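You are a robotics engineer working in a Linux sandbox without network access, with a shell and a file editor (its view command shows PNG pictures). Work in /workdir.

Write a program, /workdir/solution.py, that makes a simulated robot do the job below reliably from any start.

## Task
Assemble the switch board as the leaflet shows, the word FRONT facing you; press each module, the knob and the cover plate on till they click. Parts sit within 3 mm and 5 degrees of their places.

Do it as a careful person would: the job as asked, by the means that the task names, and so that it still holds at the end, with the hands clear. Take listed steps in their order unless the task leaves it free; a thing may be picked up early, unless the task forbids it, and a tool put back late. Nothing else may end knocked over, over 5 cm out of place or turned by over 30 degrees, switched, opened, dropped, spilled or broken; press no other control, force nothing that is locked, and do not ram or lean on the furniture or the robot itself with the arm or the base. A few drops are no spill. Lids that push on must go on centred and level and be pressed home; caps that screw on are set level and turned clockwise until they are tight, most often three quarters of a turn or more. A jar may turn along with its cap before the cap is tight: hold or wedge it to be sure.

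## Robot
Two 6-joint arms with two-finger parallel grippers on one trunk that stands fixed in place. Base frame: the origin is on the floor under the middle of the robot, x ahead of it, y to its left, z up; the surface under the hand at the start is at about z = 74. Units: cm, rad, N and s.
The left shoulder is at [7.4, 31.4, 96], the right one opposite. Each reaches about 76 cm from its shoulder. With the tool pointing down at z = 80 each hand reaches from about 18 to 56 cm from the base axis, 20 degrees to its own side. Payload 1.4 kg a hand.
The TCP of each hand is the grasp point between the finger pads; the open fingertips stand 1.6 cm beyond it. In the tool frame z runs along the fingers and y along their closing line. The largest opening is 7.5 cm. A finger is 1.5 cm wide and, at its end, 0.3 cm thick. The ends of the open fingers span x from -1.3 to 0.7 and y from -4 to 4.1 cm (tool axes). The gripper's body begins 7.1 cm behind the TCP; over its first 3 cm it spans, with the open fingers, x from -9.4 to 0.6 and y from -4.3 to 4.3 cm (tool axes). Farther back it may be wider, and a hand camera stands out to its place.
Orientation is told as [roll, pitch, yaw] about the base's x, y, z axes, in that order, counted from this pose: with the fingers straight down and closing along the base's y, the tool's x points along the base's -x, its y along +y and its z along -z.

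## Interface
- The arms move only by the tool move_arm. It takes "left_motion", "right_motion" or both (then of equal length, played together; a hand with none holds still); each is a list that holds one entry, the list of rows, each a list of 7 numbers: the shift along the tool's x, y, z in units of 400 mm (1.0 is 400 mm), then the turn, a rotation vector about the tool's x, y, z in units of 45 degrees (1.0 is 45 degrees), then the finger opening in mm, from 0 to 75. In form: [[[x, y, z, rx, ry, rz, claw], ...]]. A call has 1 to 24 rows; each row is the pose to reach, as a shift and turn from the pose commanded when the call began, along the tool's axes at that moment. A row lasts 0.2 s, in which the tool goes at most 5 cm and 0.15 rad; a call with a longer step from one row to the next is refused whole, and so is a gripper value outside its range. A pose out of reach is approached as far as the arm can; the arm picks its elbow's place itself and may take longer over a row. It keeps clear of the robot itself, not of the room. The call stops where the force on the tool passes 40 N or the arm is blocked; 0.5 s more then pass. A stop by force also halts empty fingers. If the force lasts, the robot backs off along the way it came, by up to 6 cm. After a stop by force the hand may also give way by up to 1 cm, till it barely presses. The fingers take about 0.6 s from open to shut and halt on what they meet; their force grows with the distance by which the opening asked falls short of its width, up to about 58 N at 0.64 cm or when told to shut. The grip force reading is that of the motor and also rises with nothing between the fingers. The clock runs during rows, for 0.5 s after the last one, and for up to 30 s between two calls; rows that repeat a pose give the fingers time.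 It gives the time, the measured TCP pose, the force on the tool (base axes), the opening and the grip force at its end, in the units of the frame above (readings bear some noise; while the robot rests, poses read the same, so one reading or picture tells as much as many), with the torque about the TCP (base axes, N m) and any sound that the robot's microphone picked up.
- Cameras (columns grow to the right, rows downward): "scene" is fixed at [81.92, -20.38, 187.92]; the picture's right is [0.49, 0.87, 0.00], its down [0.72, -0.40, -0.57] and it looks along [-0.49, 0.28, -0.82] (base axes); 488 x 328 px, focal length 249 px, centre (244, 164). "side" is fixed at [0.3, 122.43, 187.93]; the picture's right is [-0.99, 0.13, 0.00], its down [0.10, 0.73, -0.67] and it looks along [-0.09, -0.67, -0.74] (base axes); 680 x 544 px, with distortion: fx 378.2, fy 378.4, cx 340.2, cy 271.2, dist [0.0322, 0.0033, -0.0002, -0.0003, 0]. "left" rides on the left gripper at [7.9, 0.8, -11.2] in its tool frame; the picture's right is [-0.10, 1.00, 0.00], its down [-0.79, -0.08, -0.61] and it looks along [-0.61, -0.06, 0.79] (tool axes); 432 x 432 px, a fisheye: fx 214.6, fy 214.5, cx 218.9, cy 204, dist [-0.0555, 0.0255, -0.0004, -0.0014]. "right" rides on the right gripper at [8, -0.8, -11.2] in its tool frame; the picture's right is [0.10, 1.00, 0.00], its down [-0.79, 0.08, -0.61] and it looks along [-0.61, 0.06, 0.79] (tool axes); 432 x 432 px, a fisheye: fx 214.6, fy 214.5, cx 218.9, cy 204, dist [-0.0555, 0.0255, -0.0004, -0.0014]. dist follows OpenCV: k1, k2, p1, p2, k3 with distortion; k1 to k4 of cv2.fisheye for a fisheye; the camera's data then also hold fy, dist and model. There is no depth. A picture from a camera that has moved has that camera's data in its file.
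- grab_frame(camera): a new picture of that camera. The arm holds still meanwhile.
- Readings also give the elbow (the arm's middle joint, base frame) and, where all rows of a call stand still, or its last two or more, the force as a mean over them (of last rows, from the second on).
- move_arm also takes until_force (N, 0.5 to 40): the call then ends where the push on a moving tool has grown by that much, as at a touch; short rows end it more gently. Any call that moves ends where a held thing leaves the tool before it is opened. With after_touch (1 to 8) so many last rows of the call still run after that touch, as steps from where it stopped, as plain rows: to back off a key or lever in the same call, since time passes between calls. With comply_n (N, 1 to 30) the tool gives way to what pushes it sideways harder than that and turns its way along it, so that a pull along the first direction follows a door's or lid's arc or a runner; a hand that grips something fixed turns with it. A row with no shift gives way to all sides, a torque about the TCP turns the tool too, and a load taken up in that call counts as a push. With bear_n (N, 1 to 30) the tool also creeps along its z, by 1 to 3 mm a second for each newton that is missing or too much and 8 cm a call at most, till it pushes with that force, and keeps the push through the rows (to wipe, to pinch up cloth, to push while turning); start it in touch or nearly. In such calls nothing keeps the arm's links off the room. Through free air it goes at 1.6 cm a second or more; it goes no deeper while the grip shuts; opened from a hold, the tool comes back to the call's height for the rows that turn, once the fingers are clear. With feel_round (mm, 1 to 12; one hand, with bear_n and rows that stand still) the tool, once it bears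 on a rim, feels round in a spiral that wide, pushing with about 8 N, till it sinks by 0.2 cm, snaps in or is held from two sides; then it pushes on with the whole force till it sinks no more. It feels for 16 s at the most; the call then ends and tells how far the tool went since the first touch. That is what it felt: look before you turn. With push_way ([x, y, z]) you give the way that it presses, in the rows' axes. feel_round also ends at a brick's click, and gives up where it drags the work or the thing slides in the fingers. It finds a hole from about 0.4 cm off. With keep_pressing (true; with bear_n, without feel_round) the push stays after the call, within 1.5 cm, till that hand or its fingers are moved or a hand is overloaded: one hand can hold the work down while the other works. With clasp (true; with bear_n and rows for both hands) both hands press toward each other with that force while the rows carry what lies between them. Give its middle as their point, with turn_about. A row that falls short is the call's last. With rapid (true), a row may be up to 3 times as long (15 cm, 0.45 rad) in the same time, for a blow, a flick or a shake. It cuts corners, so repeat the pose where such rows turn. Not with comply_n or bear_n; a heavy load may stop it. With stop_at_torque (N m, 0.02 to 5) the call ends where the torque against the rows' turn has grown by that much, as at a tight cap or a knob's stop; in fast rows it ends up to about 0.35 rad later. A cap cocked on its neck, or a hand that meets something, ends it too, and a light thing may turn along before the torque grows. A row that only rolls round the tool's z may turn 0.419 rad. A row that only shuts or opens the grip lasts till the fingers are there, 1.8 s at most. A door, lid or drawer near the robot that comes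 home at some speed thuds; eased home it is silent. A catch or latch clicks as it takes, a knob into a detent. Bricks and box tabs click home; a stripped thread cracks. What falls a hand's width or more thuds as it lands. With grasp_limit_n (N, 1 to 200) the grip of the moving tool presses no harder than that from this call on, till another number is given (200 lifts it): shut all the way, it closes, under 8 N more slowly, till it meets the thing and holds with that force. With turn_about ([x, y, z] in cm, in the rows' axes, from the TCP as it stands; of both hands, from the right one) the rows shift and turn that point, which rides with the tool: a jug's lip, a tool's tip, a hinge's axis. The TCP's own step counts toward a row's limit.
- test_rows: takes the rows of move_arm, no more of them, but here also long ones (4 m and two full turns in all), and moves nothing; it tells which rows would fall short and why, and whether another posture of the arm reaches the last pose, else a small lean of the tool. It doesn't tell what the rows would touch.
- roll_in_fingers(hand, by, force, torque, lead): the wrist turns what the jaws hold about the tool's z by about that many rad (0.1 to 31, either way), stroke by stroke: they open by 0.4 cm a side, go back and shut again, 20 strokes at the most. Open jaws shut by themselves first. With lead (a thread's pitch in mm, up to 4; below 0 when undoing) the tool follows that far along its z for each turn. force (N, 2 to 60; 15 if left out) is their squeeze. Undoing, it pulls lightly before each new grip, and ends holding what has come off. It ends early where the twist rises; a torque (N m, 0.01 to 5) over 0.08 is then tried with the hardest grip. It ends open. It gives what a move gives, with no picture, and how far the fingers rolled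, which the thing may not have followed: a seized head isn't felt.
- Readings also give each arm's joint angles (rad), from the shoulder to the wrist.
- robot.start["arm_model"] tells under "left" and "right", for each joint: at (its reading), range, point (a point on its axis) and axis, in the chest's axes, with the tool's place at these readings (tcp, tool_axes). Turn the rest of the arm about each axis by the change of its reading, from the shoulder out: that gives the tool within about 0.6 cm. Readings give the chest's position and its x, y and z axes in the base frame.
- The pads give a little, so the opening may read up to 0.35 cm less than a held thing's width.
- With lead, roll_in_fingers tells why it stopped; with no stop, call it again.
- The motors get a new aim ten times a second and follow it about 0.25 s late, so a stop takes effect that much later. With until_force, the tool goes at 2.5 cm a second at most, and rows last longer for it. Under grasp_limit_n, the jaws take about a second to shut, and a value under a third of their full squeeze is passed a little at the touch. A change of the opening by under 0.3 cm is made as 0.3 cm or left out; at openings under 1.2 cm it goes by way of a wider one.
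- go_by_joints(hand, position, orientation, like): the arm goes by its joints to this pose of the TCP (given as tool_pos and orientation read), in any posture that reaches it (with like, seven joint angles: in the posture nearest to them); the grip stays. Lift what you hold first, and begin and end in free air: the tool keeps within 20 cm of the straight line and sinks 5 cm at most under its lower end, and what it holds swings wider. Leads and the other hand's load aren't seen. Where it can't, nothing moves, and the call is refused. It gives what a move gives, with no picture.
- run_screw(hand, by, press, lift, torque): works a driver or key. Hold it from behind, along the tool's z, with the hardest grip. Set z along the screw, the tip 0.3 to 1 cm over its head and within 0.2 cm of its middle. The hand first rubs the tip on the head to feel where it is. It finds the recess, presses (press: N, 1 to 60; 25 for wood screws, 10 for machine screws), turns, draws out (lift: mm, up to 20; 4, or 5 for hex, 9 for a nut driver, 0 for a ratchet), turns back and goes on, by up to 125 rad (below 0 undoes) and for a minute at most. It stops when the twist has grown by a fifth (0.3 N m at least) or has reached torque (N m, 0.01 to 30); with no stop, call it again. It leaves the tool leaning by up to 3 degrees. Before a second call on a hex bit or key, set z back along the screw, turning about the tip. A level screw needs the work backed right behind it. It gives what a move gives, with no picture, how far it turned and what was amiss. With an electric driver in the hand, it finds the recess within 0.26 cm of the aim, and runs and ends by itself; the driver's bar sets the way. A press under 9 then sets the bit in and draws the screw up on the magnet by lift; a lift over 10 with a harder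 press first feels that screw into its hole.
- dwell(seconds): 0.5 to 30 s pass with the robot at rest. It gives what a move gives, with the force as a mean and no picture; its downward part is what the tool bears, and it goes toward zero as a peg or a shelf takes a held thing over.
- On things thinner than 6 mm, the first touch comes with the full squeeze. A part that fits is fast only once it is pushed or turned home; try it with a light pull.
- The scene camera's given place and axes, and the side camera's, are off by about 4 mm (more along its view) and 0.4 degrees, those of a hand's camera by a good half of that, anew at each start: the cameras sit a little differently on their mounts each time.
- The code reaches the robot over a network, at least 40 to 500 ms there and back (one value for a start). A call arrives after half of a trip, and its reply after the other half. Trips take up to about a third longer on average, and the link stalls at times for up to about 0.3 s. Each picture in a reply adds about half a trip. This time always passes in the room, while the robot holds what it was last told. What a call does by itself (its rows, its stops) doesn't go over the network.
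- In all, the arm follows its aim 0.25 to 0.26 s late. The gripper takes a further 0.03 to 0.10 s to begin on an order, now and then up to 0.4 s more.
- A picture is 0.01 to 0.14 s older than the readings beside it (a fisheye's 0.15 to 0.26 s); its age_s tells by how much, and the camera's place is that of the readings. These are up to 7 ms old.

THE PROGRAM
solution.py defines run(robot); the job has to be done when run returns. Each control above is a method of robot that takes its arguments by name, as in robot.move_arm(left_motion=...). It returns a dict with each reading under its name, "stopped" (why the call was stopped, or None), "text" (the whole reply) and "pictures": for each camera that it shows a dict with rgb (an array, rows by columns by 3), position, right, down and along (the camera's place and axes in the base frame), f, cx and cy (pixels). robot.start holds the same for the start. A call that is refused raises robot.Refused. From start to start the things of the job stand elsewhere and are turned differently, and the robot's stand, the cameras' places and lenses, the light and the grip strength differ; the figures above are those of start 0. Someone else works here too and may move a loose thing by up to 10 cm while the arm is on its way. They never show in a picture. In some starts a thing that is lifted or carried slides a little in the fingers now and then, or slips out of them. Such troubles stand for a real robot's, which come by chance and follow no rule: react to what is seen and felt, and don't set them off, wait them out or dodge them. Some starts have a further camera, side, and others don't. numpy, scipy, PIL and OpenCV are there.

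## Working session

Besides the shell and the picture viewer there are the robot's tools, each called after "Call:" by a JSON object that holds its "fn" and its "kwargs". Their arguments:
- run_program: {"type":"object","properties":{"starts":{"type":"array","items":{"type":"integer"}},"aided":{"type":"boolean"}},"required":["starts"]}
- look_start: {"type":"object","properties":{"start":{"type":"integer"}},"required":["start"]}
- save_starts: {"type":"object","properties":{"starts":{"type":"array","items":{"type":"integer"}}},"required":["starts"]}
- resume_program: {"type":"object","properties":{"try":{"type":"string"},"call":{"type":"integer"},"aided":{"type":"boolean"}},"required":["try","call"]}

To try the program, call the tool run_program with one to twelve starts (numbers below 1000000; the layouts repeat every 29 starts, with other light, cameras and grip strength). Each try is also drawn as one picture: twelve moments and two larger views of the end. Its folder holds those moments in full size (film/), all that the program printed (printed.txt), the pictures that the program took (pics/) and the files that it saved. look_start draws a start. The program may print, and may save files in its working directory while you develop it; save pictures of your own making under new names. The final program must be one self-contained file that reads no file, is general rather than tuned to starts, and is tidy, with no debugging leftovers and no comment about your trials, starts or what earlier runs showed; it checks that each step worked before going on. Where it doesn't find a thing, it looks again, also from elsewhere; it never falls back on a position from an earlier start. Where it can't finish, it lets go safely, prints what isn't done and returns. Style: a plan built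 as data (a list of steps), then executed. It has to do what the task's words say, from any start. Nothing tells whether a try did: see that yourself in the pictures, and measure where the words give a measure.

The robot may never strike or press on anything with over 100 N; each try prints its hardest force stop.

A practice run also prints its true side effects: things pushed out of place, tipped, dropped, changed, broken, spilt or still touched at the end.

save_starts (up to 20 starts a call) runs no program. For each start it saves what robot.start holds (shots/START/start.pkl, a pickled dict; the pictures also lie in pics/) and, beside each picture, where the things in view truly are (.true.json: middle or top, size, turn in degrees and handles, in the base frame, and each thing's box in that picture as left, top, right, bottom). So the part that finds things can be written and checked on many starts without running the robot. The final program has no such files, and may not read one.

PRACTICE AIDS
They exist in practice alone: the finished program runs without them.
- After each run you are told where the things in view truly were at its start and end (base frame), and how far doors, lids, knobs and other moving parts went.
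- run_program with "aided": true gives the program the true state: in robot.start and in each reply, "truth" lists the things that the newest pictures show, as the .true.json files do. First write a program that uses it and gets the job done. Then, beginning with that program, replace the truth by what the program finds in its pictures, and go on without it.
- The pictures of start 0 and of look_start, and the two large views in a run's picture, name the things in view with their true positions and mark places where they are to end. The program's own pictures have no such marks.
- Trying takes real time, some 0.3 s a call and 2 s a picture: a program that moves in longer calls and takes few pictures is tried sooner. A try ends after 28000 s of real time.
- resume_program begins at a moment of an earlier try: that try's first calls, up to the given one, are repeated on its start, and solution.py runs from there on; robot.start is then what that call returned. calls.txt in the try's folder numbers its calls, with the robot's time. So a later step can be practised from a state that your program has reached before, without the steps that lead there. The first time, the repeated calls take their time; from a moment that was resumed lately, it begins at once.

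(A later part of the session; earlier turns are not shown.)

```bash
cd /workdir; mkdir -p v; cat > tools.py <<'E'
import pickle, json, numpy as np, cv2
from PIL import Image
def up(path, box, s, out):
    im=Image.open(path).convert('RGB').crop(box); im=im.resize((im.width*s,im.height*s),Image.BICUBIC); im.save(out)
E
python3 -c "
from tools import *
up('shots/0/pics/000_side.png',(20,170,260,370),5,'v/a.png')
up('shots/0/pics/000_scene.png',(160,150,400,328),5,'v/b.png')
up('shots/0/pics/000_left.png',(0,0,432,432),3,'v/c.png')
up('shots/0/pics/000_right.png',(0,0,432,432),3,'v/d.png')
"
python3 - <<'E'
import json,glob
for i in range(29):
    T={}
    for c in ['scene','side','left','right']:
        for t in json.load(open(f'/workdir/shots/{i}/pics/000_{c}.true.json'))['things']:
            T[(t['name'],tuple(t['centre']))]=t
    print('---',i)
    for t in sorted(T.values(),key=lambda t:t['name']):
        print('  ',t['name'],t['centre'],t.get('size'),t.get('yaw'),t.get('tilt'))
E
```

```text
--- 0
   black blank module [44.6, 28.8, 76.0] [2.2, 4.5, 3.3] -90.0 0
   black blank module [52.8, 40.8, 76.0] [2.2, 4.5, 3.3] -90.0 0
   brown cover plate [52.3, -20.5, 76.6] [18.8, 17.0, 0.8] -95.0 0
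   cover tray [52.3, -20.5, 75.1] [25.0, 25.0, 2.2] -95.0 0
   fan regulator module [61.4, 41.2, 76.5] [4.4, 4.5, 4.3] 147.0 0
   green pilot light module [44.6, 22.8, 76.0] [2.2, 4.5, 3.3] -90.0 0
   module tray [52.8, 31.8, 74.7] [27.0, 25.0, 1.4] -90.0 0
   red switch module [52.8, 28.8, 76.1] [2.2, 4.5, 3.5] -90.0 0
   round fan knob [59.5, 20.3, 75.2] [2.7, 2.7, 1.7] 59.0 0
   switch board frame [55.9, 6.1, 76.0] [17.0, 15.2, 4.0] -7.0 0
   three-pin outlet module [61.0, 31.3, 76.0] [4.4, 4.5, 3.3] -90.0 0
   white switch module [52.8, 34.8, 76.1] [2.2, 4.5, 3.5] -90.0 0
   white switch module [31.5, 44.0, 75.1] [2.2, 4.5, 3.5] 68.0 85
   white switch module [50.8, 21.5, 75.5] [2.2, 4.5, 3.5] 45.0 85
   white switch module [44.6, 34.8, 76.1] [2.2, 4.5, 3.5] -90.0 0
   yellow t-shirt [40.4, 81.7, 76.8] None None None
--- 1
   black blank module [41.7, 39.0, 75.0] [2.2, 4.5, 3.3] 104.0 85
   black blank module [43.3, 23.3, 75.4] [2.2, 4.5, 3.3] -98.0 85
   brown cover plate [52.5, -29.3, 76.6] [18.8, 17.0, 0.8] -87.0 0
   cover tray [52.5, -29.3, 75.1] [25.0, 25.0, 2.2] -87.0 0
   fan regulator module [61.0, 29.8, 76.5] [4.4, 4.5, 4.3] -90.0 0
   green pilot light module [44.6, 12.8, 76.0] [2.2, 4.5, 3.3] -90.0 0
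   red switch module [52.8, 18.8, 76.1] [2.2, 4.5, 3.5] -90.0 0
   round fan knob [62.8, 13.4, 75.2] [2.7, 2.7, 1.7] -36.0 0
   switch board frame [46.1, -3.1, 76.0] [17.0, 15.2, 4.0] 177.0 0
   three-pin outlet module [61.0, 21.3, 76.0] [4.4, 4.5, 3.3] -90.0 0
   white switch module [52.8, 24.8, 76.1] [2.2, 4.5, 3.5] -90.0 0
   white switch module [44.6, 30.8, 76.1] [2.2, 4.5, 3.5] -90.0 0
   white switch module [50.7, 11.3, 75.5] [2.2, 4.5, 3.5] 79.0 85
   white switch module [47.9, 17.8, 75.5] [2.2, 4.5, 3.5] 13.0 85
   yellow t-shirt [40.4, 71.7, 76.8] None None None
--- 2
   black blank module [60.8, 10.5, 75.4] [2.2, 4.5, 3.3] 107.0 85
   black blank module [43.4, 9.0, 75.4] [2.2, 4.5, 3.3] 70.0 85
   brown cover plate [52.7, -33.4, 76.6] [18.8, 17.0, 0.8] -88.0 0
   cover tray [52.7, -33.4, 75.1] [25.0, 25.0, 2.2] -88.0 0
   fan regulator module [60.3, 24.1, 76.5] [4.4, 4.5, 4.3] -74.0 0
   green pilot light module [46.5, 14.4, 75.4] [2.2, 4.5, 3.3] -24.0 85
   red switch module [53.2, 16.7, 75.5] [2.2, 4.5, 3.5] -66.0 85
   round fan knob [62.7, 5.4, 75.2] [2.7, 2.7, 1.7] 159.0 0
   switch board frame [53.0, -7.8, 76.0] [17.0, 15.2, 4.0] -81.0 0
   three-pin outlet module [61.3, 16.7, 76.0] [4.4, 4.5, 3.3] -91.0 0
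   white switch module [49.9, 26.6, 75.5] [2.2, 4.5, 3.5] -4.0 85
   white switch module [45.1, 26.6, 76.1] [2.2, 4.5, 3.5] -91.0 0
   white switch module [49.0, 7.5, 75.5] [2.2, 4.5, 3.5] -24.0 85
   white switch module [44.9, 20.6, 76.1] [2.2, 4.5, 3.5] -91.0 0
   yellow t-shirt [40.4, 66.7, 76.8] None None None
--- 3
   black blank module [47.1, 6.5, 75.4] [2.2, 4.5, 3.3] -66.0 85
   black blank module [56.4, 21.0, 75.4] [2.2, 4.5, 3.3] 6.0 85
   brown cover plate [52.0, -37.8, 76.6] [18.8, 17.0, 0.8] -97.0 0
   cover tray [52.0, -37.8, 75.1] [25.0, 25.0, 2.2] -97.0 0
   fan regulator module [61.0, 19.8, 76.5] [4.4, 4.5, 4.3] -90.0 0
   green pilot light module [43.4, 1.3, 75.4] [2.2, 4.5, 3.3] 171.0 85
   module tray [52.8, 11.8, 74.7] [27.0, 25.0, 1.4] -90.0 0
   red switch module [55.9, 5.1, 75.5] [2.2, 4.5, 3.5] 12.0 85
   round fan knob [61.6, 0.7, 75.2] [2.7, 2.7, 1.7] -15.0 0
   switch board frame [51.6, -13.8, 76.0] [17.0, 15.2, 4.0] 91.0 0
   three-pin outlet module [61.0, 11.3, 76.0] [4.4, 4.5, 3.3] -90.0 0
   white switch module [52.8, 14.8, 76.1] [2.2, 4.5, 3.5] -90.0 0
   white switch module [43.6, 22.3, 75.5] [2.2, 4.5, 3.5] -63.0 85
   white switch module [60.5, 30.7, 75.1] [2.2, 4.5, 3.5] 90.0 85
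   white switch module [44.6, 14.8, 76.1] [2.2, 4.5, 3.5] -90.0 0
   yellow t-shirt [40.4, 61.7, 76.8] None None None
--- 4
   black blank module [53.9, 14.4, 75.4] [2.2, 4.5, 3.3] -57.0 85
   black blank module [52.4, 34.3, 76.0] [2.2, 4.5, 3.3] -92.0 0
   brown cover plate [52.8, -24.2, 76.6] [18.8, 17.0, 0.8] -90.0 0
   cover tray [52.8, -24.2, 75.1] [25.0, 25.0, 2.2] -90.0 0
   fan regulator module [60.6, 33.0, 76.5] [4.4, 4.5, 4.3] -92.0 0
   green pilot light module [42.6, 14.7, 75.4] [2.2, 4.5, 3.3] 86.0 85
   module tray [52.1, 25.3, 74.7] [27.0, 25.0, 1.4] -92.0 0
   red switch module [52.0, 22.3, 76.1] [2.2, 4.5, 3.5] -92.0 0
   round fan knob [60.1, 16.0, 75.2] [2.7, 2.7, 1.7] -92.0 0
   switch board frame [56.9, -0.3, 76.0] [17.0, 15.2, 4.0] 174.0 0
   three-pin outlet module [60.3, 24.5, 76.0] [4.4, 4.5, 3.3] -92.0 0
   white switch module [45.4, 22.7, 75.5] [2.2, 4.5, 3.5] 69.0 85
   white switch module [53.9, 29.7, 75.5] [2.2, 4.5, 3.5] 55.0 85
   white switch module [48.3, 14.7, 75.5] [2.2, 4.5, 3.5] 177.0 85
   white switch module [42.2, 29.3, 75.5] [2.2, 4.5, 3.5] -172.0 85
   yellow t-shirt [40.4, 76.7, 76.8] None None None
--- 5
   black blank module [44.6, 8.8, 76.0] [2.2, 4.5, 3.3] -90.0 0
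   black blank module [50.5, 23.0, 75.4] [2.2, 4.5, 3.3] 100.0 85
   brown cover plate [53.5, -40.2, 76.6] [18.8, 17.0, 0.8] -87.0 0
   cover tray [53.5, -40.2, 75.1] [25.0, 25.0, 2.2] -87.0 0
   fan regulator module [61.0, 19.8, 76.5] [4.4, 4.5, 4.3] -90.0 0
   green pilot light module [44.6, 2.8, 76.0] [2.2, 4.5, 3.3] -90.0 0
   red switch module [49.7, 12.9, 75.5] [2.2, 4.5, 3.5] -179.0 85
   round fan knob [58.2, 1.5, 75.2] [2.7, 2.7, 1.7] -153.0 0
   switch board frame [53.7, -14.2, 76.0] [17.0, 15.2, 4.0] -39.0 0
   three-pin outlet module [61.0, 11.3, 76.0] [4.4, 4.5, 3.3] -90.0 0
   white switch module [54.8, 14.7, 75.5] [2.2, 4.5, 3.5] 22.0 85
   white switch module [44.6, 20.8, 76.1] [2.2, 4.5, 3.5] -90.0 0
   white switch module [52.8, 2.8, 76.1] [2.2, 4.5, 3.5] -90.0 0
   white switch module [44.6, 14.8, 76.1] [2.2, 4.5, 3.5] -90.0 0
   yellow t-shirt [40.4, 61.7, 76.8] None None None
--- 6
   black blank module [44.6, 13.8, 76.0] [2.2, 4.5, 3.3] -90.0 0
   black blank module [53.3, 7.4, 75.4] [2.2, 4.5, 3.3] -110.0 85
   brown cover plate [52.8, -37.3, 76.6] [18.8, 17.0, 0.8] -96.0 0
   cover tray [52.8, -37.3, 75.1] [25.0, 25.0, 2.2] -96.0 0
   fan regulator module [61.0, 24.8, 76.5] [4.4, 4.5, 4.3] -90.0 0
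   green pilot light module [43.5, 6.5, 75.4] [2.2, 4.5, 3.3] 76.0 85
   module tray [52.8, 16.8, 74.7] [27.0, 25.0, 1.4] -90.0 0
   red switch module [52.1, 14.4, 75.5] [2.2, 4.5, 3.5] 75.0 85
   round fan knob [56.5, 32.2, 74.8] [2.7, 2.7, 1.7] 157.0 0
   switch board frame [56.3, -11.1, 76.0] [17.0, 15.2, 4.0] 0.0 0
   three-pin outlet module [61.0, 16.3, 76.0] [4.4, 4.5, 3.3] -90.0 0
   white switch module [51.1, 26.8, 75.5] [2.2, 4.5, 3.5] -93.0 85
   white switch module [44.6, 25.8, 76.1] [2.2, 4.5, 3.5] -90.0 0
   white switch module [60.9, 6.1, 75.5] [2.2, 4.5, 3.5] -165.0 85
   white switch module [44.6, 19.8, 76.1] [2.2, 4.5, 3.5] -90.0 0
   yellow t-shirt [40.4, 66.7, 76.8] None None None
--- 7
   black blank module [46.5, 13.5, 75.4] [2.2, 4.5, 3.3] 67.0 85
   black blank module [43.6, 26.5, 75.4] [2.2, 4.5, 3.3] 87.0 85
   brown cover plate [52.7, -33.0, 76.6] [18.8, 17.0, 0.8] -93.0 0
   cover tray [52.7, -33.0, 75.1] [25.0, 25.0, 2.2] -93.0 0
   fan regulator module [58.9, 27.3, 76.5] [4.4, 4.5, 4.3] 84.0 0
   green pilot light module [45.7, 6.1, 75.4] [2.2, 4.5, 3.3] 81.0 85
   red switch module [52.8, 13.8, 76.1] [2.2, 4.5, 3.5] -90.0 0
   round fan knob [61.8, 7.2, 75.2] [2.7, 2.7, 1.7] 110.0 0
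   switch board frame [57.1, -8.9, 76.0] [17.0, 15.2, 4.0] -84.0 0
   three-pin outlet module [60.2, 18.2, 76.0] [4.4, 4.5, 3.3] 109.0 0
   white switch module [49.2, 21.0, 75.5] [2.2, 4.5, 3.5] -131.0 85
   white switch module [36.0, 34.0, 75.1] [2.2, 4.5, 3.5] 151.0 85
   white switch module [54.8, 6.1, 75.5] [2.2, 4.5, 3.5] -58.0 86
   white switch module [42.8, 22.4, 75.5] [2.2, 4.5, 3.5] 3.0 85
   yellow t-shirt [40.4, 66.7, 76.8] None None None
--- 8
   black blank module [47.1, 7.4, 75.4] [2.2, 4.5, 3.3] 48.0 85
   black blank module [52.8, 25.8, 76.0] [2.2, 4.5, 3.3] -90.0 0
   brown cover plate [51.9, -33.7, 76.6] [18.8, 17.0, 0.8] -85.0 0
   cover tray [51.9, -33.7, 75.1] [25.0, 25.0, 2.2] -85.0 0
   fan regulator module [60.3, 23.5, 76.5] [4.4, 4.5, 4.3] 111.0 0
   green pilot light module [26.9, 23.7, 75.0] [2.2, 4.5, 3.3] 137.0 85
   red switch module [51.2, 12.0, 75.5] [2.2, 4.5, 3.5] -79.0 85
   round fan knob [61.4, 10.1, 75.2] [2.7, 2.7, 1.7] 67.0 0
   switch board frame [49.7, -8.4, 76.0] [17.0, 15.2, 4.0] -11.0 0
   three-pin outlet module [61.0, 16.3, 76.0] [4.4, 4.5, 3.3] -90.0 0
   white switch module [50.1, 19.6, 75.5] [2.2, 4.5, 3.5] 111.0 85
   white switch module [44.6, 25.8, 76.1] [2.2, 4.5, 3.5] -90.0 0
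   white switch module [52.8, 7.8, 76.1] [2.2, 4.5, 3.5] -90.0 0
   white switch module [43.6, 19.6, 75.5] [2.2, 4.5, 3.5] 106.0 85
   yellow t-shirt [40.4, 66.7, 76.8] None None None
--- 9
   black blank module [47.1, 22.7, 75.4] [2.2, 4.5, 3.3] 172.0 85
   black blank module [57.0, 34.5, 76.0] [2.2, 4.5, 3.3] -89.0 0
   brown cover plate [57.5, -24.2, 76.6] [18.8, 17.0, 0.8] -92.0 0
   cover tray [57.5, -24.2, 75.1] [25.0, 25.0, 2.2] -92.0 0
   fan regulator module [65.1, 36.1, 76.5] [4.4, 4.5, 4.3] -159.0 0
   green pilot light module [50.5, 15.0, 75.4] [2.2, 4.5, 3.3] 79.0 85
   red switch module [57.3, 22.5, 76.1] [2.2, 4.5, 3.5] -89.0 0
   round fan knob [65.6, 16.7, 75.2] [2.7, 2.7, 1.7] -89.0 0
   switch board frame [55.2, 1.0, 76.0] [17.0, 15.2, 4.0] -86.0 0
   three-pin outlet module [65.4, 25.2, 76.0] [4.4, 4.5, 3.3] -89.0 0
   white switch module [57.2, 28.5, 76.1] [2.2, 4.5, 3.5] -89.0 0
   white switch module [48.8, 34.3, 76.1] [2.2, 4.5, 3.5] -89.0 0
   white switch module [58.7, 17.8, 75.5] [2.2, 4.5, 3.5] -105.0 85
   white switch module [48.6, 28.9, 75.5] [2.2, 4.5, 3.5] -60.0 85
   yellow t-shirt [45.4, 76.7, 76.8] None None None
--- 10
   black blank module [44.6, 17.6, 76.0] [2.2, 4.5, 3.3] -86.0 0
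   black blank module [52.0, 30.1, 76.0] [2.2, 4.5, 3.3] -86.0 0
   brown cover plate [52.7, -30.8, 76.6] [18.8, 17.0, 0.8] -85.0 0
   cover tray [52.7, -30.8, 75.1] [25.0, 25.0, 2.2] -85.0 0
   fan regulator module [58.5, 28.3, 76.5] [4.4, 4.5, 4.3] -160.0 0
   green pilot light module [47.1, 10.6, 75.4] [2.2, 4.5, 3.3] 49.0 85
   module tray [52.6, 21.2, 74.7] [27.0, 25.0, 1.4] -86.0 0
   red switch module [52.8, 18.2, 76.1] [2.2, 4.5, 3.5] -86.0 0
   round fan knob [59.8, 11.9, 75.2] [2.7, 2.7, 1.7] 74.0 0
   switch board frame [56.7, -4.5, 76.0] [17.0, 15.2, 4.0] -166.0 0
   three-pin outlet module [60.8, 21.2, 76.0] [4.4, 4.5, 3.3] -86.0 0
   white switch module [52.4, 24.2, 76.1] [2.2, 4.5, 3.5] -86.0 0
   white switch module [43.9, 31.7, 75.5] [2.2, 4.5, 3.5] -90.0 85
   white switch module [53.2, 12.2, 76.1] [2.2, 4.5, 3.5] -86.0 0
   white switch module [45.3, 22.0, 75.5] [2.2, 4.5, 3.5] -96.0 85
   yellow t-shirt [40.4, 71.7, 76.8] None None None
--- 11
   black blank module [46.8, 30.4, 75.4] [2.2, 4.5, 3.3] -135.0 85
   black blank module [58.6, 39.6, 75.0] [2.2, 4.5, 3.3] 95.0 85
   brown cover plate [52.2, -28.6, 76.6] [18.8, 17.0, 0.8] -99.0 0
   cover tray [52.2, -28.6, 75.1] [25.0, 25.0, 2.2] -99.0 0
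   fan regulator module [61.0, 29.8, 76.5] [4.4, 4.5, 4.3] -90.0 0
   green pilot light module [44.6, 12.8, 76.0] [2.2, 4.5, 3.3] -90.0 0
   red switch module [52.8, 18.8, 76.1] [2.2, 4.5, 3.5] -90.0 0
   round fan knob [61.0, 12.8, 75.2] [2.7, 2.7, 1.7] -90.0 0
   switch board frame [50.0, -2.7, 76.0] [17.0, 15.2, 4.0] -91.0 0
   three-pin outlet module [61.0, 21.3, 76.0] [4.4, 4.5, 3.3] -90.0 0
   white switch module [50.8, 23.8, 75.5] [2.2, 4.5, 3.5] 13.0 85
   white switch module [54.7, 31.5, 75.5] [2.2, 4.5, 3.5] -44.0 85
   white switch module [52.8, 12.8, 76.1] [2.2, 4.5, 3.5] -90.0 0
   white switch module [44.6, 24.8, 76.1] [2.2, 4.5, 3.5] -90.0 0
   yellow t-shirt [40.4, 71.7, 76.8] None None None
--- 12
   black blank module [34.2, 34.6, 75.0] [2.2, 4.5, 3.3] -136.0 85
   black blank module [54.9, 33.0, 75.4] [2.2, 4.5, 3.3] 80.0 85
   brown cover plate [52.2, -27.7, 76.6] [18.8, 17.0, 0.8] -90.0 0
   cover tray [52.2, -27.7, 75.1] [25.0, 25.0, 2.2] -90.0 0
   fan regulator module [61.6, 30.9, 76.5] [4.4, 4.5, 4.3] -157.0 0
   green pilot light module [44.6, 12.8, 76.0] [2.2, 4.5, 3.3] -90.0 0
   module tray [52.8, 21.8, 74.7] [27.0, 25.0, 1.4] -90.0 0
   red switch module [54.1, 17.5, 75.5] [2.2, 4.5, 3.5] -38.0 85
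   round fan knob [62.5, 15.2, 75.2] [2.7, 2.7, 1.7] 24.0 0
   switch board frame [52.6, -2.8, 76.0] [17.0, 15.2, 4.0] -90.0 0
   three-pin outlet module [62.3, 23.6, 76.0] [4.4, 4.5, 3.3] 101.0 0
   white switch module [52.8, 24.8, 76.1] [2.2, 4.5, 3.5] -90.0 0
   white switch module [42.7, 30.9, 75.5] [2.2, 4.5, 3.5] -6.0 85
   white switch module [45.9, 18.2, 75.5] [2.2, 4.5, 3.5] 56.0 85
   white switch module [43.1, 24.0, 75.5] [2.2, 4.5, 3.5] 127.0 85
   yellow t-shirt [40.4, 71.7, 76.8] None None None
--- 13
   black blank module [43.1, 22.0, 75.4] [2.2, 4.5, 3.3] 163.0 85
   black blank module [51.0, 33.8, 75.4] [2.2, 4.5, 3.3] 146.0 85
   brown cover plate [53.1, -31.4, 76.6] [18.8, 17.0, 0.8] -94.0 0
   cover tray [53.1, -31.4, 75.1] [25.0, 25.0, 2.2] -94.0 0
   fan regulator module [60.7, 29.0, 76.5] [4.4, 4.5, 4.3] -1.0 0
   green pilot light module [44.9, 14.6, 76.0] [2.2, 4.5, 3.3] -90.0 0
   red switch module [53.1, 20.7, 76.1] [2.2, 4.5, 3.5] -90.0 0
   round fan knob [61.3, 14.7, 75.2] [2.7, 2.7, 1.7] -90.0 0
   switch board frame [46.9, -7.0, 76.0] [17.0, 15.2, 4.0] -95.0 0
   three-pin outlet module [61.7, 21.5, 76.0] [4.4, 4.5, 3.3] -63.0 0
   white switch module [53.0, 26.7, 76.1] [2.2, 4.5, 3.5] -90.0 0
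   white switch module [44.8, 32.6, 76.1] [2.2, 4.5, 3.5] -90.0 0
   white switch module [53.1, 14.7, 76.1] [2.2, 4.5, 3.5] -90.0 0
   white switch module [44.8, 26.6, 76.1] [2.2, 4.5, 3.5] -90.0 0
   yellow t-shirt [40.4, 71.7, 76.8] None None None
--- 14
   black blank module [44.6, 23.8, 76.0] [2.2, 4.5, 3.3] -90.0 0
   black blank module [59.9, 37.4, 75.4] [2.2, 4.5, 3.3] 96.0 85
   brown cover plate [51.8, -27.1, 76.6] [18.8, 17.0, 0.8] -88.0 0
   cover tray [51.8, -27.1, 75.1] [25.0, 25.0, 2.2] -88.0 0
   fan regulator module [59.8, 31.8, 76.5] [4.4, 4.5, 4.3] 170.0 0
   green pilot light module [44.5, 19.3, 75.4] [2.2, 4.5, 3.3] 90.0 85
   red switch module [44.4, 35.3, 75.5] [2.2, 4.5, 3.5] -19.0 85
   round fan knob [61.5, 15.1, 75.2] [2.7, 2.7, 1.7] -25.0 0
   switch board frame [53.1, -0.3, 76.0] [17.0, 15.2, 4.0] -69.0 0
   three-pin outlet module [62.1, 24.1, 76.0] [4.4, 4.5, 3.3] -155.0 0
   white switch module [50.8, 29.3, 75.5] [2.2, 4.5, 3.5] 45.0 85
   white switch module [39.9, 42.4, 75.1] [2.2, 4.5, 3.5] -87.0 85
   white switch module [54.9, 16.0, 75.5] [2.2, 4.5, 3.5] -65.0 85
   white switch module [44.6, 29.8, 76.1] [2.2, 4.5, 3.5] -90.0 0
   yellow t-shirt [40.4, 76.7, 76.8] None None None
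--- 15
   black blank module [44.6, 28.8, 76.0] [2.2, 4.5, 3.3] -90.0 0
   black blank module [52.8, 40.8, 76.0] [2.2, 4.5, 3.3] -90.0 0
   brown cover plate [53.3, -21.8, 76.6] [18.8, 17.0, 0.8] -91.0 0
   cover tray [53.3, -21.8, 75.1] [25.0, 25.0, 2.2] -91.0 0
   fan regulator module [61.4, 41.6, 76.5] [4.4, 4.5, 4.3] -69.0 0
   green pilot light module [43.4, 21.7, 75.4] [2.2, 4.5, 3.3] 78.0 85
   module tray [52.8, 31.8, 74.7] [27.0, 25.0, 1.4] -90.0 0
   red switch module [52.8, 28.8, 76.1] [2.2, 4.5, 3.5] -90.0 0
   round fan knob [61.0, 22.8, 75.2] [2.7, 2.7, 1.7] -90.0 0
   switch board frame [56.0, 4.6, 76.0] [17.0, 15.2, 4.0] 15.0 0
   three-pin outlet module [61.0, 31.3, 76.0] [4.4, 4.5, 3.3] -90.0 0
   white switch module [54.6, 36.3, 75.5] [2.2, 4.5, 3.5] -95.0 85
   white switch module [52.6, 47.4, 75.1] [2.2, 4.5, 3.5] -84.0 85
   white switch module [55.4, 21.8, 75.5] [2.2, 4.5, 3.5] 11.0 85
   white switch module [44.7, 38.2, 75.5] [2.2, 4.5, 3.5] 79.0 85
   yellow t-shirt [40.4, 81.7, 76.8] None None None
--- 16
   black blank module [49.6, 18.8, 76.0] [2.2, 4.5, 3.3] -90.0 0
   black blank module [54.9, 30.2, 75.4] [2.2, 4.5, 3.3] -27.0 85
   brown cover plate [58.2, -32.6, 76.6] [18.8, 17.0, 0.8] -86.0 0
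   fan regulator module [56.7, 19.5, 76.5] [4.4, 4.5, 4.3] -176.0 0
   green pilot light module [48.2, 10.4, 75.4] [2.2, 4.5, 3.3] -87.0 85
   red switch module [55.6, 40.1, 75.1] [2.2, 4.5, 3.5] 67.0 85
   round fan knob [65.8, 17.5, 75.2] [2.7, 2.7, 1.7] 20.0 0
   switch board frame [51.0, -2.6, 76.0] [17.0, 15.2, 4.0] 1.0 0
   three-pin outlet module [64.4, 23.3, 76.0] [4.4, 4.5, 3.3] -169.0 0
   white switch module [57.8, 24.8, 76.1] [2.2, 4.5, 3.5] -90.0 0
   white switch module [47.9, 29.8, 75.5] [2.2, 4.5, 3.5] -98.0 85
   white switch module [56.5, 10.7, 75.5] [2.2, 4.5, 3.5] 83.0 85
   white switch module [49.6, 24.8, 76.1] [2.2, 4.5, 3.5] -90.0 0
   yellow t-shirt [45.4, 71.7, 76.8] None None None
--- 17
   black blank module [44.4, 26.3, 76.0] [2.2, 4.5, 3.3] -87.0 0
   black blank module [51.9, 38.7, 76.0] [2.2, 4.5, 3.3] -87.0 0
   brown cover plate [51.9, -20.7, 76.6] [18.8, 17.0, 0.8] -94.0 0
   cover tray [51.9, -20.7, 75.1] [25.0, 25.0, 2.2] -94.0 0
   fan regulator module [59.0, 36.6, 76.5] [4.4, 4.5, 4.3] 145.0 0
   green pilot light module [48.3, 21.4, 75.4] [2.2, 4.5, 3.3] 107.0 85
   red switch module [52.6, 26.8, 76.1] [2.2, 4.5, 3.5] -87.0 0
   round fan knob [57.9, 23.1, 75.2] [2.7, 2.7, 1.7] -71.0 0
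   switch board frame [47.8, 5.2, 76.0] [17.0, 15.2, 4.0] 175.0 0
   three-pin outlet module [60.6, 29.7, 76.0] [4.4, 4.5, 3.3] -87.0 0
   white switch module [52.2, 32.8, 76.1] [2.2, 4.5, 3.5] -87.0 0
   white switch module [43.7, 38.3, 76.1] [2.2, 4.5, 3.5] -87.0 0
   white switch module [53.6, 49.5, 75.1] [2.2, 4.5, 3.5] 84.0 85
   white switch module [44.0, 32.3, 76.1] [2.2, 4.5, 3.5] -87.0 0
   yellow t-shirt [40.4, 81.7, 76.8] None None None
--- 18
   black blank module [44.6, 18.8, 76.0] [2.2, 4.5, 3.3] -90.0 0
   black blank module [55.6, 31.0, 75.4] [2.2, 4.5, 3.3] 22.0 85
   brown cover plate [52.1, -31.3, 76.6] [18.8, 17.0, 0.8] -87.0 0
   cover tray [52.1, -31.3, 75.1] [25.0, 25.0, 2.2] -87.0 0
   fan regulator module [61.0, 29.8, 76.5] [4.4, 4.5, 4.3] -90.0 0
   green pilot light module [45.5, 13.6, 75.4] [2.2, 4.5, 3.3] 104.0 85
   module tray [52.8, 21.8, 74.7] [27.0, 25.0, 1.4] -90.0 0
   red switch module [52.8, 18.8, 76.1] [2.2, 4.5, 3.5] -90.0 0
   round fan knob [62.2, 12.1, 75.2] [2.7, 2.7, 1.7] -60.0 0
   switch board frame [56.6, -4.7, 76.0] [17.0, 15.2, 4.0] 7.0 0
   three-pin outlet module [59.6, 22.7, 76.0] [4.4, 4.5, 3.3] -100.0 0
   white switch module [52.8, 24.8, 76.1] [2.2, 4.5, 3.5] -90.0 0
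   white switch module [44.3, 30.0, 75.5] [2.2, 4.5, 3.5] 146.0 85
   white switch module [52.8, 12.8, 76.1] [2.2, 4.5, 3.5] -90.0 0
   white switch module [44.6, 24.8, 76.1] [2.2, 4.5, 3.5] -90.0 0
   yellow t-shirt [40.4, 71.7, 76.8] None None None
--- 19
   black blank module [49.3, 19.4, 76.0] [2.2, 4.5, 3.3] -90.0 0
   black blank module [57.5, 31.4, 76.0] [2.2, 4.5, 3.3] -90.0 0
   brown cover plate [57.2, -30.6, 76.6] [18.8, 17.0, 0.8] -83.0 0
   cover tray [57.2, -30.6, 75.1] [25.0, 25.0, 2.2] -83.0 0
   fan regulator module [65.7, 30.4, 76.5] [4.4, 4.5, 4.3] -90.0 0
   green pilot light module [51.1, 12.6, 75.4] [2.2, 4.5, 3.3] 155.0 85
   red switch module [57.8, 21.2, 75.5] [2.2, 4.5, 3.5] 104.0 85
   round fan knob [64.1, 11.2, 75.2] [2.7, 2.7, 1.7] -90.0 0
   switch board frame [55.5, -4.0, 76.0] [17.0, 15.2, 4.0] -104.0 0
   three-pin outlet module [65.7, 21.9, 76.0] [4.4, 4.5, 3.3] -90.0 0
   white switch module [55.0, 26.3, 75.5] [2.2, 4.5, 3.5] -21.0 85
   white switch module [49.3, 31.4, 76.1] [2.2, 4.5, 3.5] -90.0 0
   white switch module [57.4, 13.4, 76.1] [2.2, 4.5, 3.5] -90.0 0
   white switch module [49.3, 25.4, 76.1] [2.2, 4.5, 3.5] -90.0 0
   yellow t-shirt [45.4, 71.7, 76.8] None None None
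--- 20
   black blank module [42.6, 12.5, 75.4] [2.2, 4.5, 3.3] 102.0 85
   black blank module [52.3, 30.0, 76.0] [2.2, 4.5, 3.3] -89.0 0
   brown cover plate [53.1, -28.6, 76.6] [18.8, 17.0, 0.8] -89.0 0
   cover tray [53.1, -28.6, 75.1] [25.0, 25.0, 2.2] -89.0 0
   fan regulator module [60.5, 29.1, 76.5] [4.4, 4.5, 4.3] -89.0 0
   green pilot light module [50.8, 16.9, 75.4] [2.2, 4.5, 3.3] -82.0 85
   module tray [52.5, 21.0, 74.7] [27.0, 25.0, 1.4] -89.0 0
   red switch module [33.9, 39.9, 75.1] [2.2, 4.5, 3.5] 101.0 85
   round fan knob [60.8, 12.1, 75.2] [2.7, 2.7, 1.7] -89.0 0
   switch board frame [55.8, -4.6, 76.0] [17.0, 15.2, 4.0] -99.0 0
   three-pin outlet module [60.7, 20.6, 76.0] [4.4, 4.5, 3.3] -89.0 0
   white switch module [52.4, 24.0, 76.1] [2.2, 4.5, 3.5] -89.0 0
   white switch module [44.1, 29.9, 76.1] [2.2, 4.5, 3.5] -89.0 0
   white switch module [52.6, 11.0, 75.5] [2.2, 4.5, 3.5] 45.0 85
   white switch module [45.1, 22.2, 75.5] [2.2, 4.5, 3.5] -125.0 85
   yellow t-shirt [40.4, 71.7, 76.8] None None None
--- 21
   black blank module [46.4, 22.9, 75.4] [2.2, 4.5, 3.3] -120.0 85
   black blank module [51.4, 35.8, 75.4] [2.2, 4.5, 3.3] -99.0 85
   brown cover plate [53.4, -25.5, 76.6] [18.8, 17.0, 0.8] -89.0 0
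   cover tray [53.4, -25.5, 75.1] [25.0, 25.0, 2.2] -89.0 0
   fan regulator module [61.2, 32.9, 76.5] [4.4, 4.5, 4.3] -91.0 0
   green pilot light module [44.5, 16.1, 76.0] [2.2, 4.5, 3.3] -91.0 0
   module tray [52.8, 25.0, 74.7] [27.0, 25.0, 1.4] -91.0 0
   red switch module [52.8, 22.0, 76.1] [2.2, 4.5, 3.5] -91.0 0
   round fan knob [61.9, 17.6, 75.2] [2.7, 2.7, 1.7] -122.0 0
   switch board frame [52.5, -1.4, 76.0] [17.0, 15.2, 4.0] -81.0 0
   three-pin outlet module [61.0, 24.4, 76.0] [4.4, 4.5, 3.3] -91.0 0
   white switch module [52.9, 28.0, 76.1] [2.2, 4.5, 3.5] -91.0 0
   white switch module [44.8, 34.1, 76.1] [2.2, 4.5, 3.5] -91.0 0
   white switch module [50.6, 14.2, 75.5] [2.2, 4.5, 3.5] 94.0 85
   white switch module [44.7, 28.1, 76.1] [2.2, 4.5, 3.5] -91.0 0
   yellow t-shirt [40.4, 76.7, 76.8] None None None
--- 22
   black blank module [44.5, 5.7, 75.4] [2.2, 4.5, 3.3] 93.0 85
   black blank module [49.7, 27.8, 75.4] [2.2, 4.5, 3.3] 77.0 85
   brown cover plate [53.3, -36.6, 76.6] [18.8, 17.0, 0.8] -88.0 0
   cover tray [53.3, -36.6, 75.1] [25.0, 25.0, 2.2] -88.0 0
   fan regulator module [61.0, 24.8, 76.5] [4.4, 4.5, 4.3] -90.0 0
   green pilot light module [61.7, 11.4, 75.4] [2.2, 4.5, 3.3] -89.0 85
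   module tray [52.8, 16.8, 74.7] [27.0, 25.0, 1.4] -90.0 0
   red switch module [49.6, 12.1, 75.5] [2.2, 4.5, 3.5] 96.0 85
   round fan knob [61.0, 7.8, 75.2] [2.7, 2.7, 1.7] -90.0 0
   switch board frame [53.5, -10.2, 76.0] [17.0, 15.2, 4.0] 164.0 0
   three-pin outlet module [61.0, 16.3, 76.0] [4.4, 4.5, 3.3] -90.0 0
   white switch module [52.8, 19.8, 76.1] [2.2, 4.5, 3.5] -90.0 0
   white switch module [40.2, 32.4, 75.1] [2.2, 4.5, 3.5] -84.0 85
   white switch module [52.8, 7.8, 76.1] [2.2, 4.5, 3.5] -90.0 0
   white switch module [45.3, 16.3, 75.5] [2.2, 4.5, 3.5] -60.0 85
   yellow t-shirt [40.4, 66.7, 76.8] None None None
--- 23
   black blank module [44.9, 20.9, 76.0] [2.2, 4.5, 3.3] -91.0 0
   black blank module [53.3, 32.8, 76.0] [2.2, 4.5, 3.3] -91.0 0
   brown cover plate [52.4, -29.5, 76.6] [18.8, 17.0, 0.8] -99.0 0
   cover tray [52.4, -29.5, 75.1] [25.0, 25.0, 2.2] -99.0 0
   fan regulator module [59.3, 34.2, 76.5] [4.4, 4.5, 4.3] 176.0 0
   green pilot light module [44.8, 14.9, 76.0] [2.2, 4.5, 3.3] -91.0 0
   module tray [53.1, 23.8, 74.7] [27.0, 25.0, 1.4] -91.0 0
   red switch module [53.1, 20.8, 76.1] [2.2, 4.5, 3.5] -91.0 0
   round fan knob [61.2, 14.6, 75.2] [2.7, 2.7, 1.7] -91.0 0
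   switch board frame [51.9, -0.6, 76.0] [17.0, 15.2, 4.0] -89.0 0
   three-pin outlet module [61.4, 24.8, 76.0] [4.4, 4.5, 3.3] 38.0 0
   white switch module [53.2, 26.8, 76.1] [2.2, 4.5, 3.5] -91.0 0
   white switch module [43.9, 34.0, 75.5] [2.2, 4.5, 3.5] -59.0 85
   white switch module [53.0, 14.8, 76.1] [2.2, 4.5, 3.5] -91.0 0
   white switch module [45.0, 26.9, 76.1] [2.2, 4.5, 3.5] -91.0 0
   yellow t-shirt [40.4, 71.7, 76.8] None None None
--- 24
   black blank module [52.5, 13.9, 75.4] [2.2, 4.5, 3.3] -45.0 85
   black blank module [52.9, 27.8, 75.4] [2.2, 4.5, 3.3] 105.0 85
   brown cover plate [53.0, -33.3, 76.6] [18.8, 17.0, 0.8] -91.0 0
   cover tray [53.0, -33.3, 75.1] [25.0, 25.0, 2.2] -91.0 0
   fan regulator module [61.0, 24.8, 76.5] [4.4, 4.5, 4.3] -90.0 0
   green pilot light module [44.8, 15.9, 75.4] [2.2, 4.5, 3.3] 91.0 85
   module tray [52.8, 16.8, 74.7] [27.0, 25.0, 1.4] -90.0 0
   red switch module [34.8, 35.0, 75.1] [2.2, 4.5, 3.5] 60.0 85
   round fan knob [59.0, 8.1, 75.2] [2.7, 2.7, 1.7] 28.0 0
   switch board frame [49.2, -8.9, 76.0] [17.0, 15.2, 4.0] -85.0 0
   three-pin outlet module [62.2, 17.0, 76.0] [4.4, 4.5, 3.3] 119.0 0
   white switch module [43.7, 5.4, 75.5] [2.2, 4.5, 3.5] -89.0 89
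   white switch module [43.7, 23.9, 75.5] [2.2, 4.5, 3.5] 104.0 85
   white switch module [52.8, 7.8, 76.1] [2.2, 4.5, 3.5] -90.0 0
   white switch module [44.6, 19.8, 76.1] [2.2, 4.5, 3.5] -90.0 0
   yellow t-shirt [40.4, 66.7, 76.8] None None None
--- 25
   black blank module [46.9, 18.7, 75.4] [2.2, 4.5, 3.3] 85.0 85
   black blank module [48.6, 25.0, 75.4] [2.2, 4.5, 3.3] -85.0 85
   brown cover plate [52.2, -33.8, 76.6] [18.8, 17.0, 0.8] -97.0 0
   fan regulator module [61.0, 29.8, 76.5] [4.4, 4.5, 4.3] -90.0 0
   green pilot light module [44.6, 12.8, 76.0] [2.2, 4.5, 3.3] -90.0 0
   module tray [52.8, 21.8, 74.7] [27.0, 25.0, 1.4] -90.0 0
   red switch module [52.8, 18.8, 76.1] [2.2, 4.5, 3.5] -90.0 0
   round fan knob [61.4, 15.3, 75.2] [2.7, 2.7, 1.7] -24.0 0
   switch board frame [55.6, -3.4, 76.0] [17.0, 15.2, 4.0] -163.0 0
   three-pin outlet module [61.0, 21.3, 76.0] [4.4, 4.5, 3.3] -90.0 0
   white switch module [54.4, 23.8, 75.5] [2.2, 4.5, 3.5] -144.0 85
   white switch module [43.5, 32.2, 75.5] [2.2, 4.5, 3.5] -144.0 85
   white switch module [52.8, 12.8, 76.1] [2.2, 4.5, 3.5] -90.0 0
   white switch module [43.3, 26.1, 75.5] [2.2, 4.5, 3.5] 12.0 85
   yellow t-shirt [40.4, 71.7, 76.8] None None None
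--- 26
   black blank module [61.8, 37.6, 75.4] [2.2, 4.5, 3.3] 123.0 85
   black blank module [52.5, 18.7, 75.4] [2.2, 4.5, 3.3] -101.0 85
   brown cover plate [52.3, -22.7, 76.6] [18.8, 17.0, 0.8] -88.0 0
   cover tray [52.3, -22.7, 75.1] [25.0, 25.0, 2.2] -88.0 0
   fan regulator module [61.0, 29.8, 76.5] [4.4, 4.5, 4.3] -89.0 0
   green pilot light module [42.3, 17.1, 75.4] [2.2, 4.5, 3.3] 179.0 85
   module tray [52.8, 26.8, 74.7] [27.0, 25.0, 1.4] -90.0 0
   red switch module [52.8, 23.8, 76.1] [2.2, 4.5, 3.5] -90.0 0
   round fan knob [61.0, 17.8, 75.2] [2.7, 2.7, 1.7] -90.0 0
   switch board frame [49.7, 2.0, 76.0] [17.0, 15.2, 4.0] 83.0 0
   three-pin outlet module [61.4, 23.7, 76.0] [4.4, 4.5, 3.3] 93.0 0
   white switch module [54.1, 30.8, 75.5] [2.2, 4.5, 3.5] 29.0 85
   white switch module [55.6, 37.2, 75.5] [2.2, 4.5, 3.5] -152.0 85
   white switch module [46.8, 18.4, 75.5] [2.2, 4.5, 3.5] 159.0 85
   white switch module [44.6, 29.8, 76.1] [2.2, 4.5, 3.5] -90.0 0
--- 27
   black blank module [45.8, 8.3, 75.4] [2.2, 4.5, 3.3] 51.0 85
   black blank module [53.5, 20.8, 76.0] [2.2, 4.5, 3.3] -94.0 0
   brown cover plate [53.2, -39.2, 76.6] [18.8, 17.0, 0.8] -94.0 0
   cover tray [53.2, -39.2, 75.1] [25.0, 25.0, 2.2] -94.0 0
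   fan regulator module [61.6, 19.2, 76.5] [4.4, 4.5, 4.3] -94.0 0
   green pilot light module [44.0, 3.5, 76.0] [2.2, 4.5, 3.3] -94.0 0
   module tray [52.8, 11.9, 74.7] [27.0, 25.0, 1.4] -94.0 0
   red switch module [54.2, 9.5, 75.5] [2.2, 4.5, 3.5] -106.0 85
   round fan knob [61.2, -0.6, 75.2] [2.7, 2.7, 1.7] 56.0 0
   switch board frame [52.9, -14.2, 76.0] [17.0, 15.2, 4.0] 164.0 0
   three-pin outlet module [61.8, 6.8, 76.0] [4.4, 4.5, 3.3] 110.0 0
   white switch module [53.0, 14.8, 76.1] [2.2, 4.5, 3.5] -94.0 0
   white switch module [43.6, 21.7, 75.5] [2.2, 4.5, 3.5] 172.0 85
   white switch module [52.2, 2.9, 76.1] [2.2, 4.5, 3.5] -94.0 0
   white switch module [45.7, 14.4, 75.5] [2.2, 4.5, 3.5] 64.0 85
   yellow t-shirt [40.4, 61.7, 76.8] None None None
--- 28
   black blank module [44.6, 18.8, 76.0] [2.2, 4.5, 3.3] -90.0 0
   black blank module [51.7, 44.4, 75.0] [2.2, 4.5, 3.3] 96.0 85
   brown cover plate [52.5, -26.2, 76.6] [18.8, 17.0, 0.8] -91.0 0
   cover tray [52.5, -26.2, 75.1] [25.0, 25.0, 2.2] -91.0 0
   fan regulator module [61.0, 29.8, 76.5] [4.4, 4.5, 4.3] -90.0 0
   green pilot light module [44.6, 12.8, 76.0] [2.2, 4.5, 3.3] -90.0 0
   module tray [52.8, 21.8, 74.7] [27.0, 25.0, 1.4] -90.0 0
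   red switch module [52.8, 18.8, 76.1] [2.2, 4.5, 3.5] -90.0 0
   round fan knob [61.0, 12.8, 75.2] [2.7, 2.7, 1.7] -90.0 0
   switch board frame [45.1, -2.8, 76.0] [17.0, 15.2, 4.0] -176.0 0
   three-pin outlet module [60.6, 18.9, 76.0] [4.4, 4.5, 3.3] -163.0 0
   white switch module [54.7, 26.1, 75.5] [2.2, 4.5, 3.5] -117.0 85
   white switch module [44.6, 30.8, 76.1] [2.2, 4.5, 3.5] -90.0 0
   white switch module [52.8, 12.8, 76.1] [2.2, 4.5, 3.5] -90.0 0
   white switch module [44.6, 24.8, 76.1] [2.2, 4.5, 3.5] -90.0 0
   yellow t-shirt [40.4, 71.7, 76.8] None None None
```

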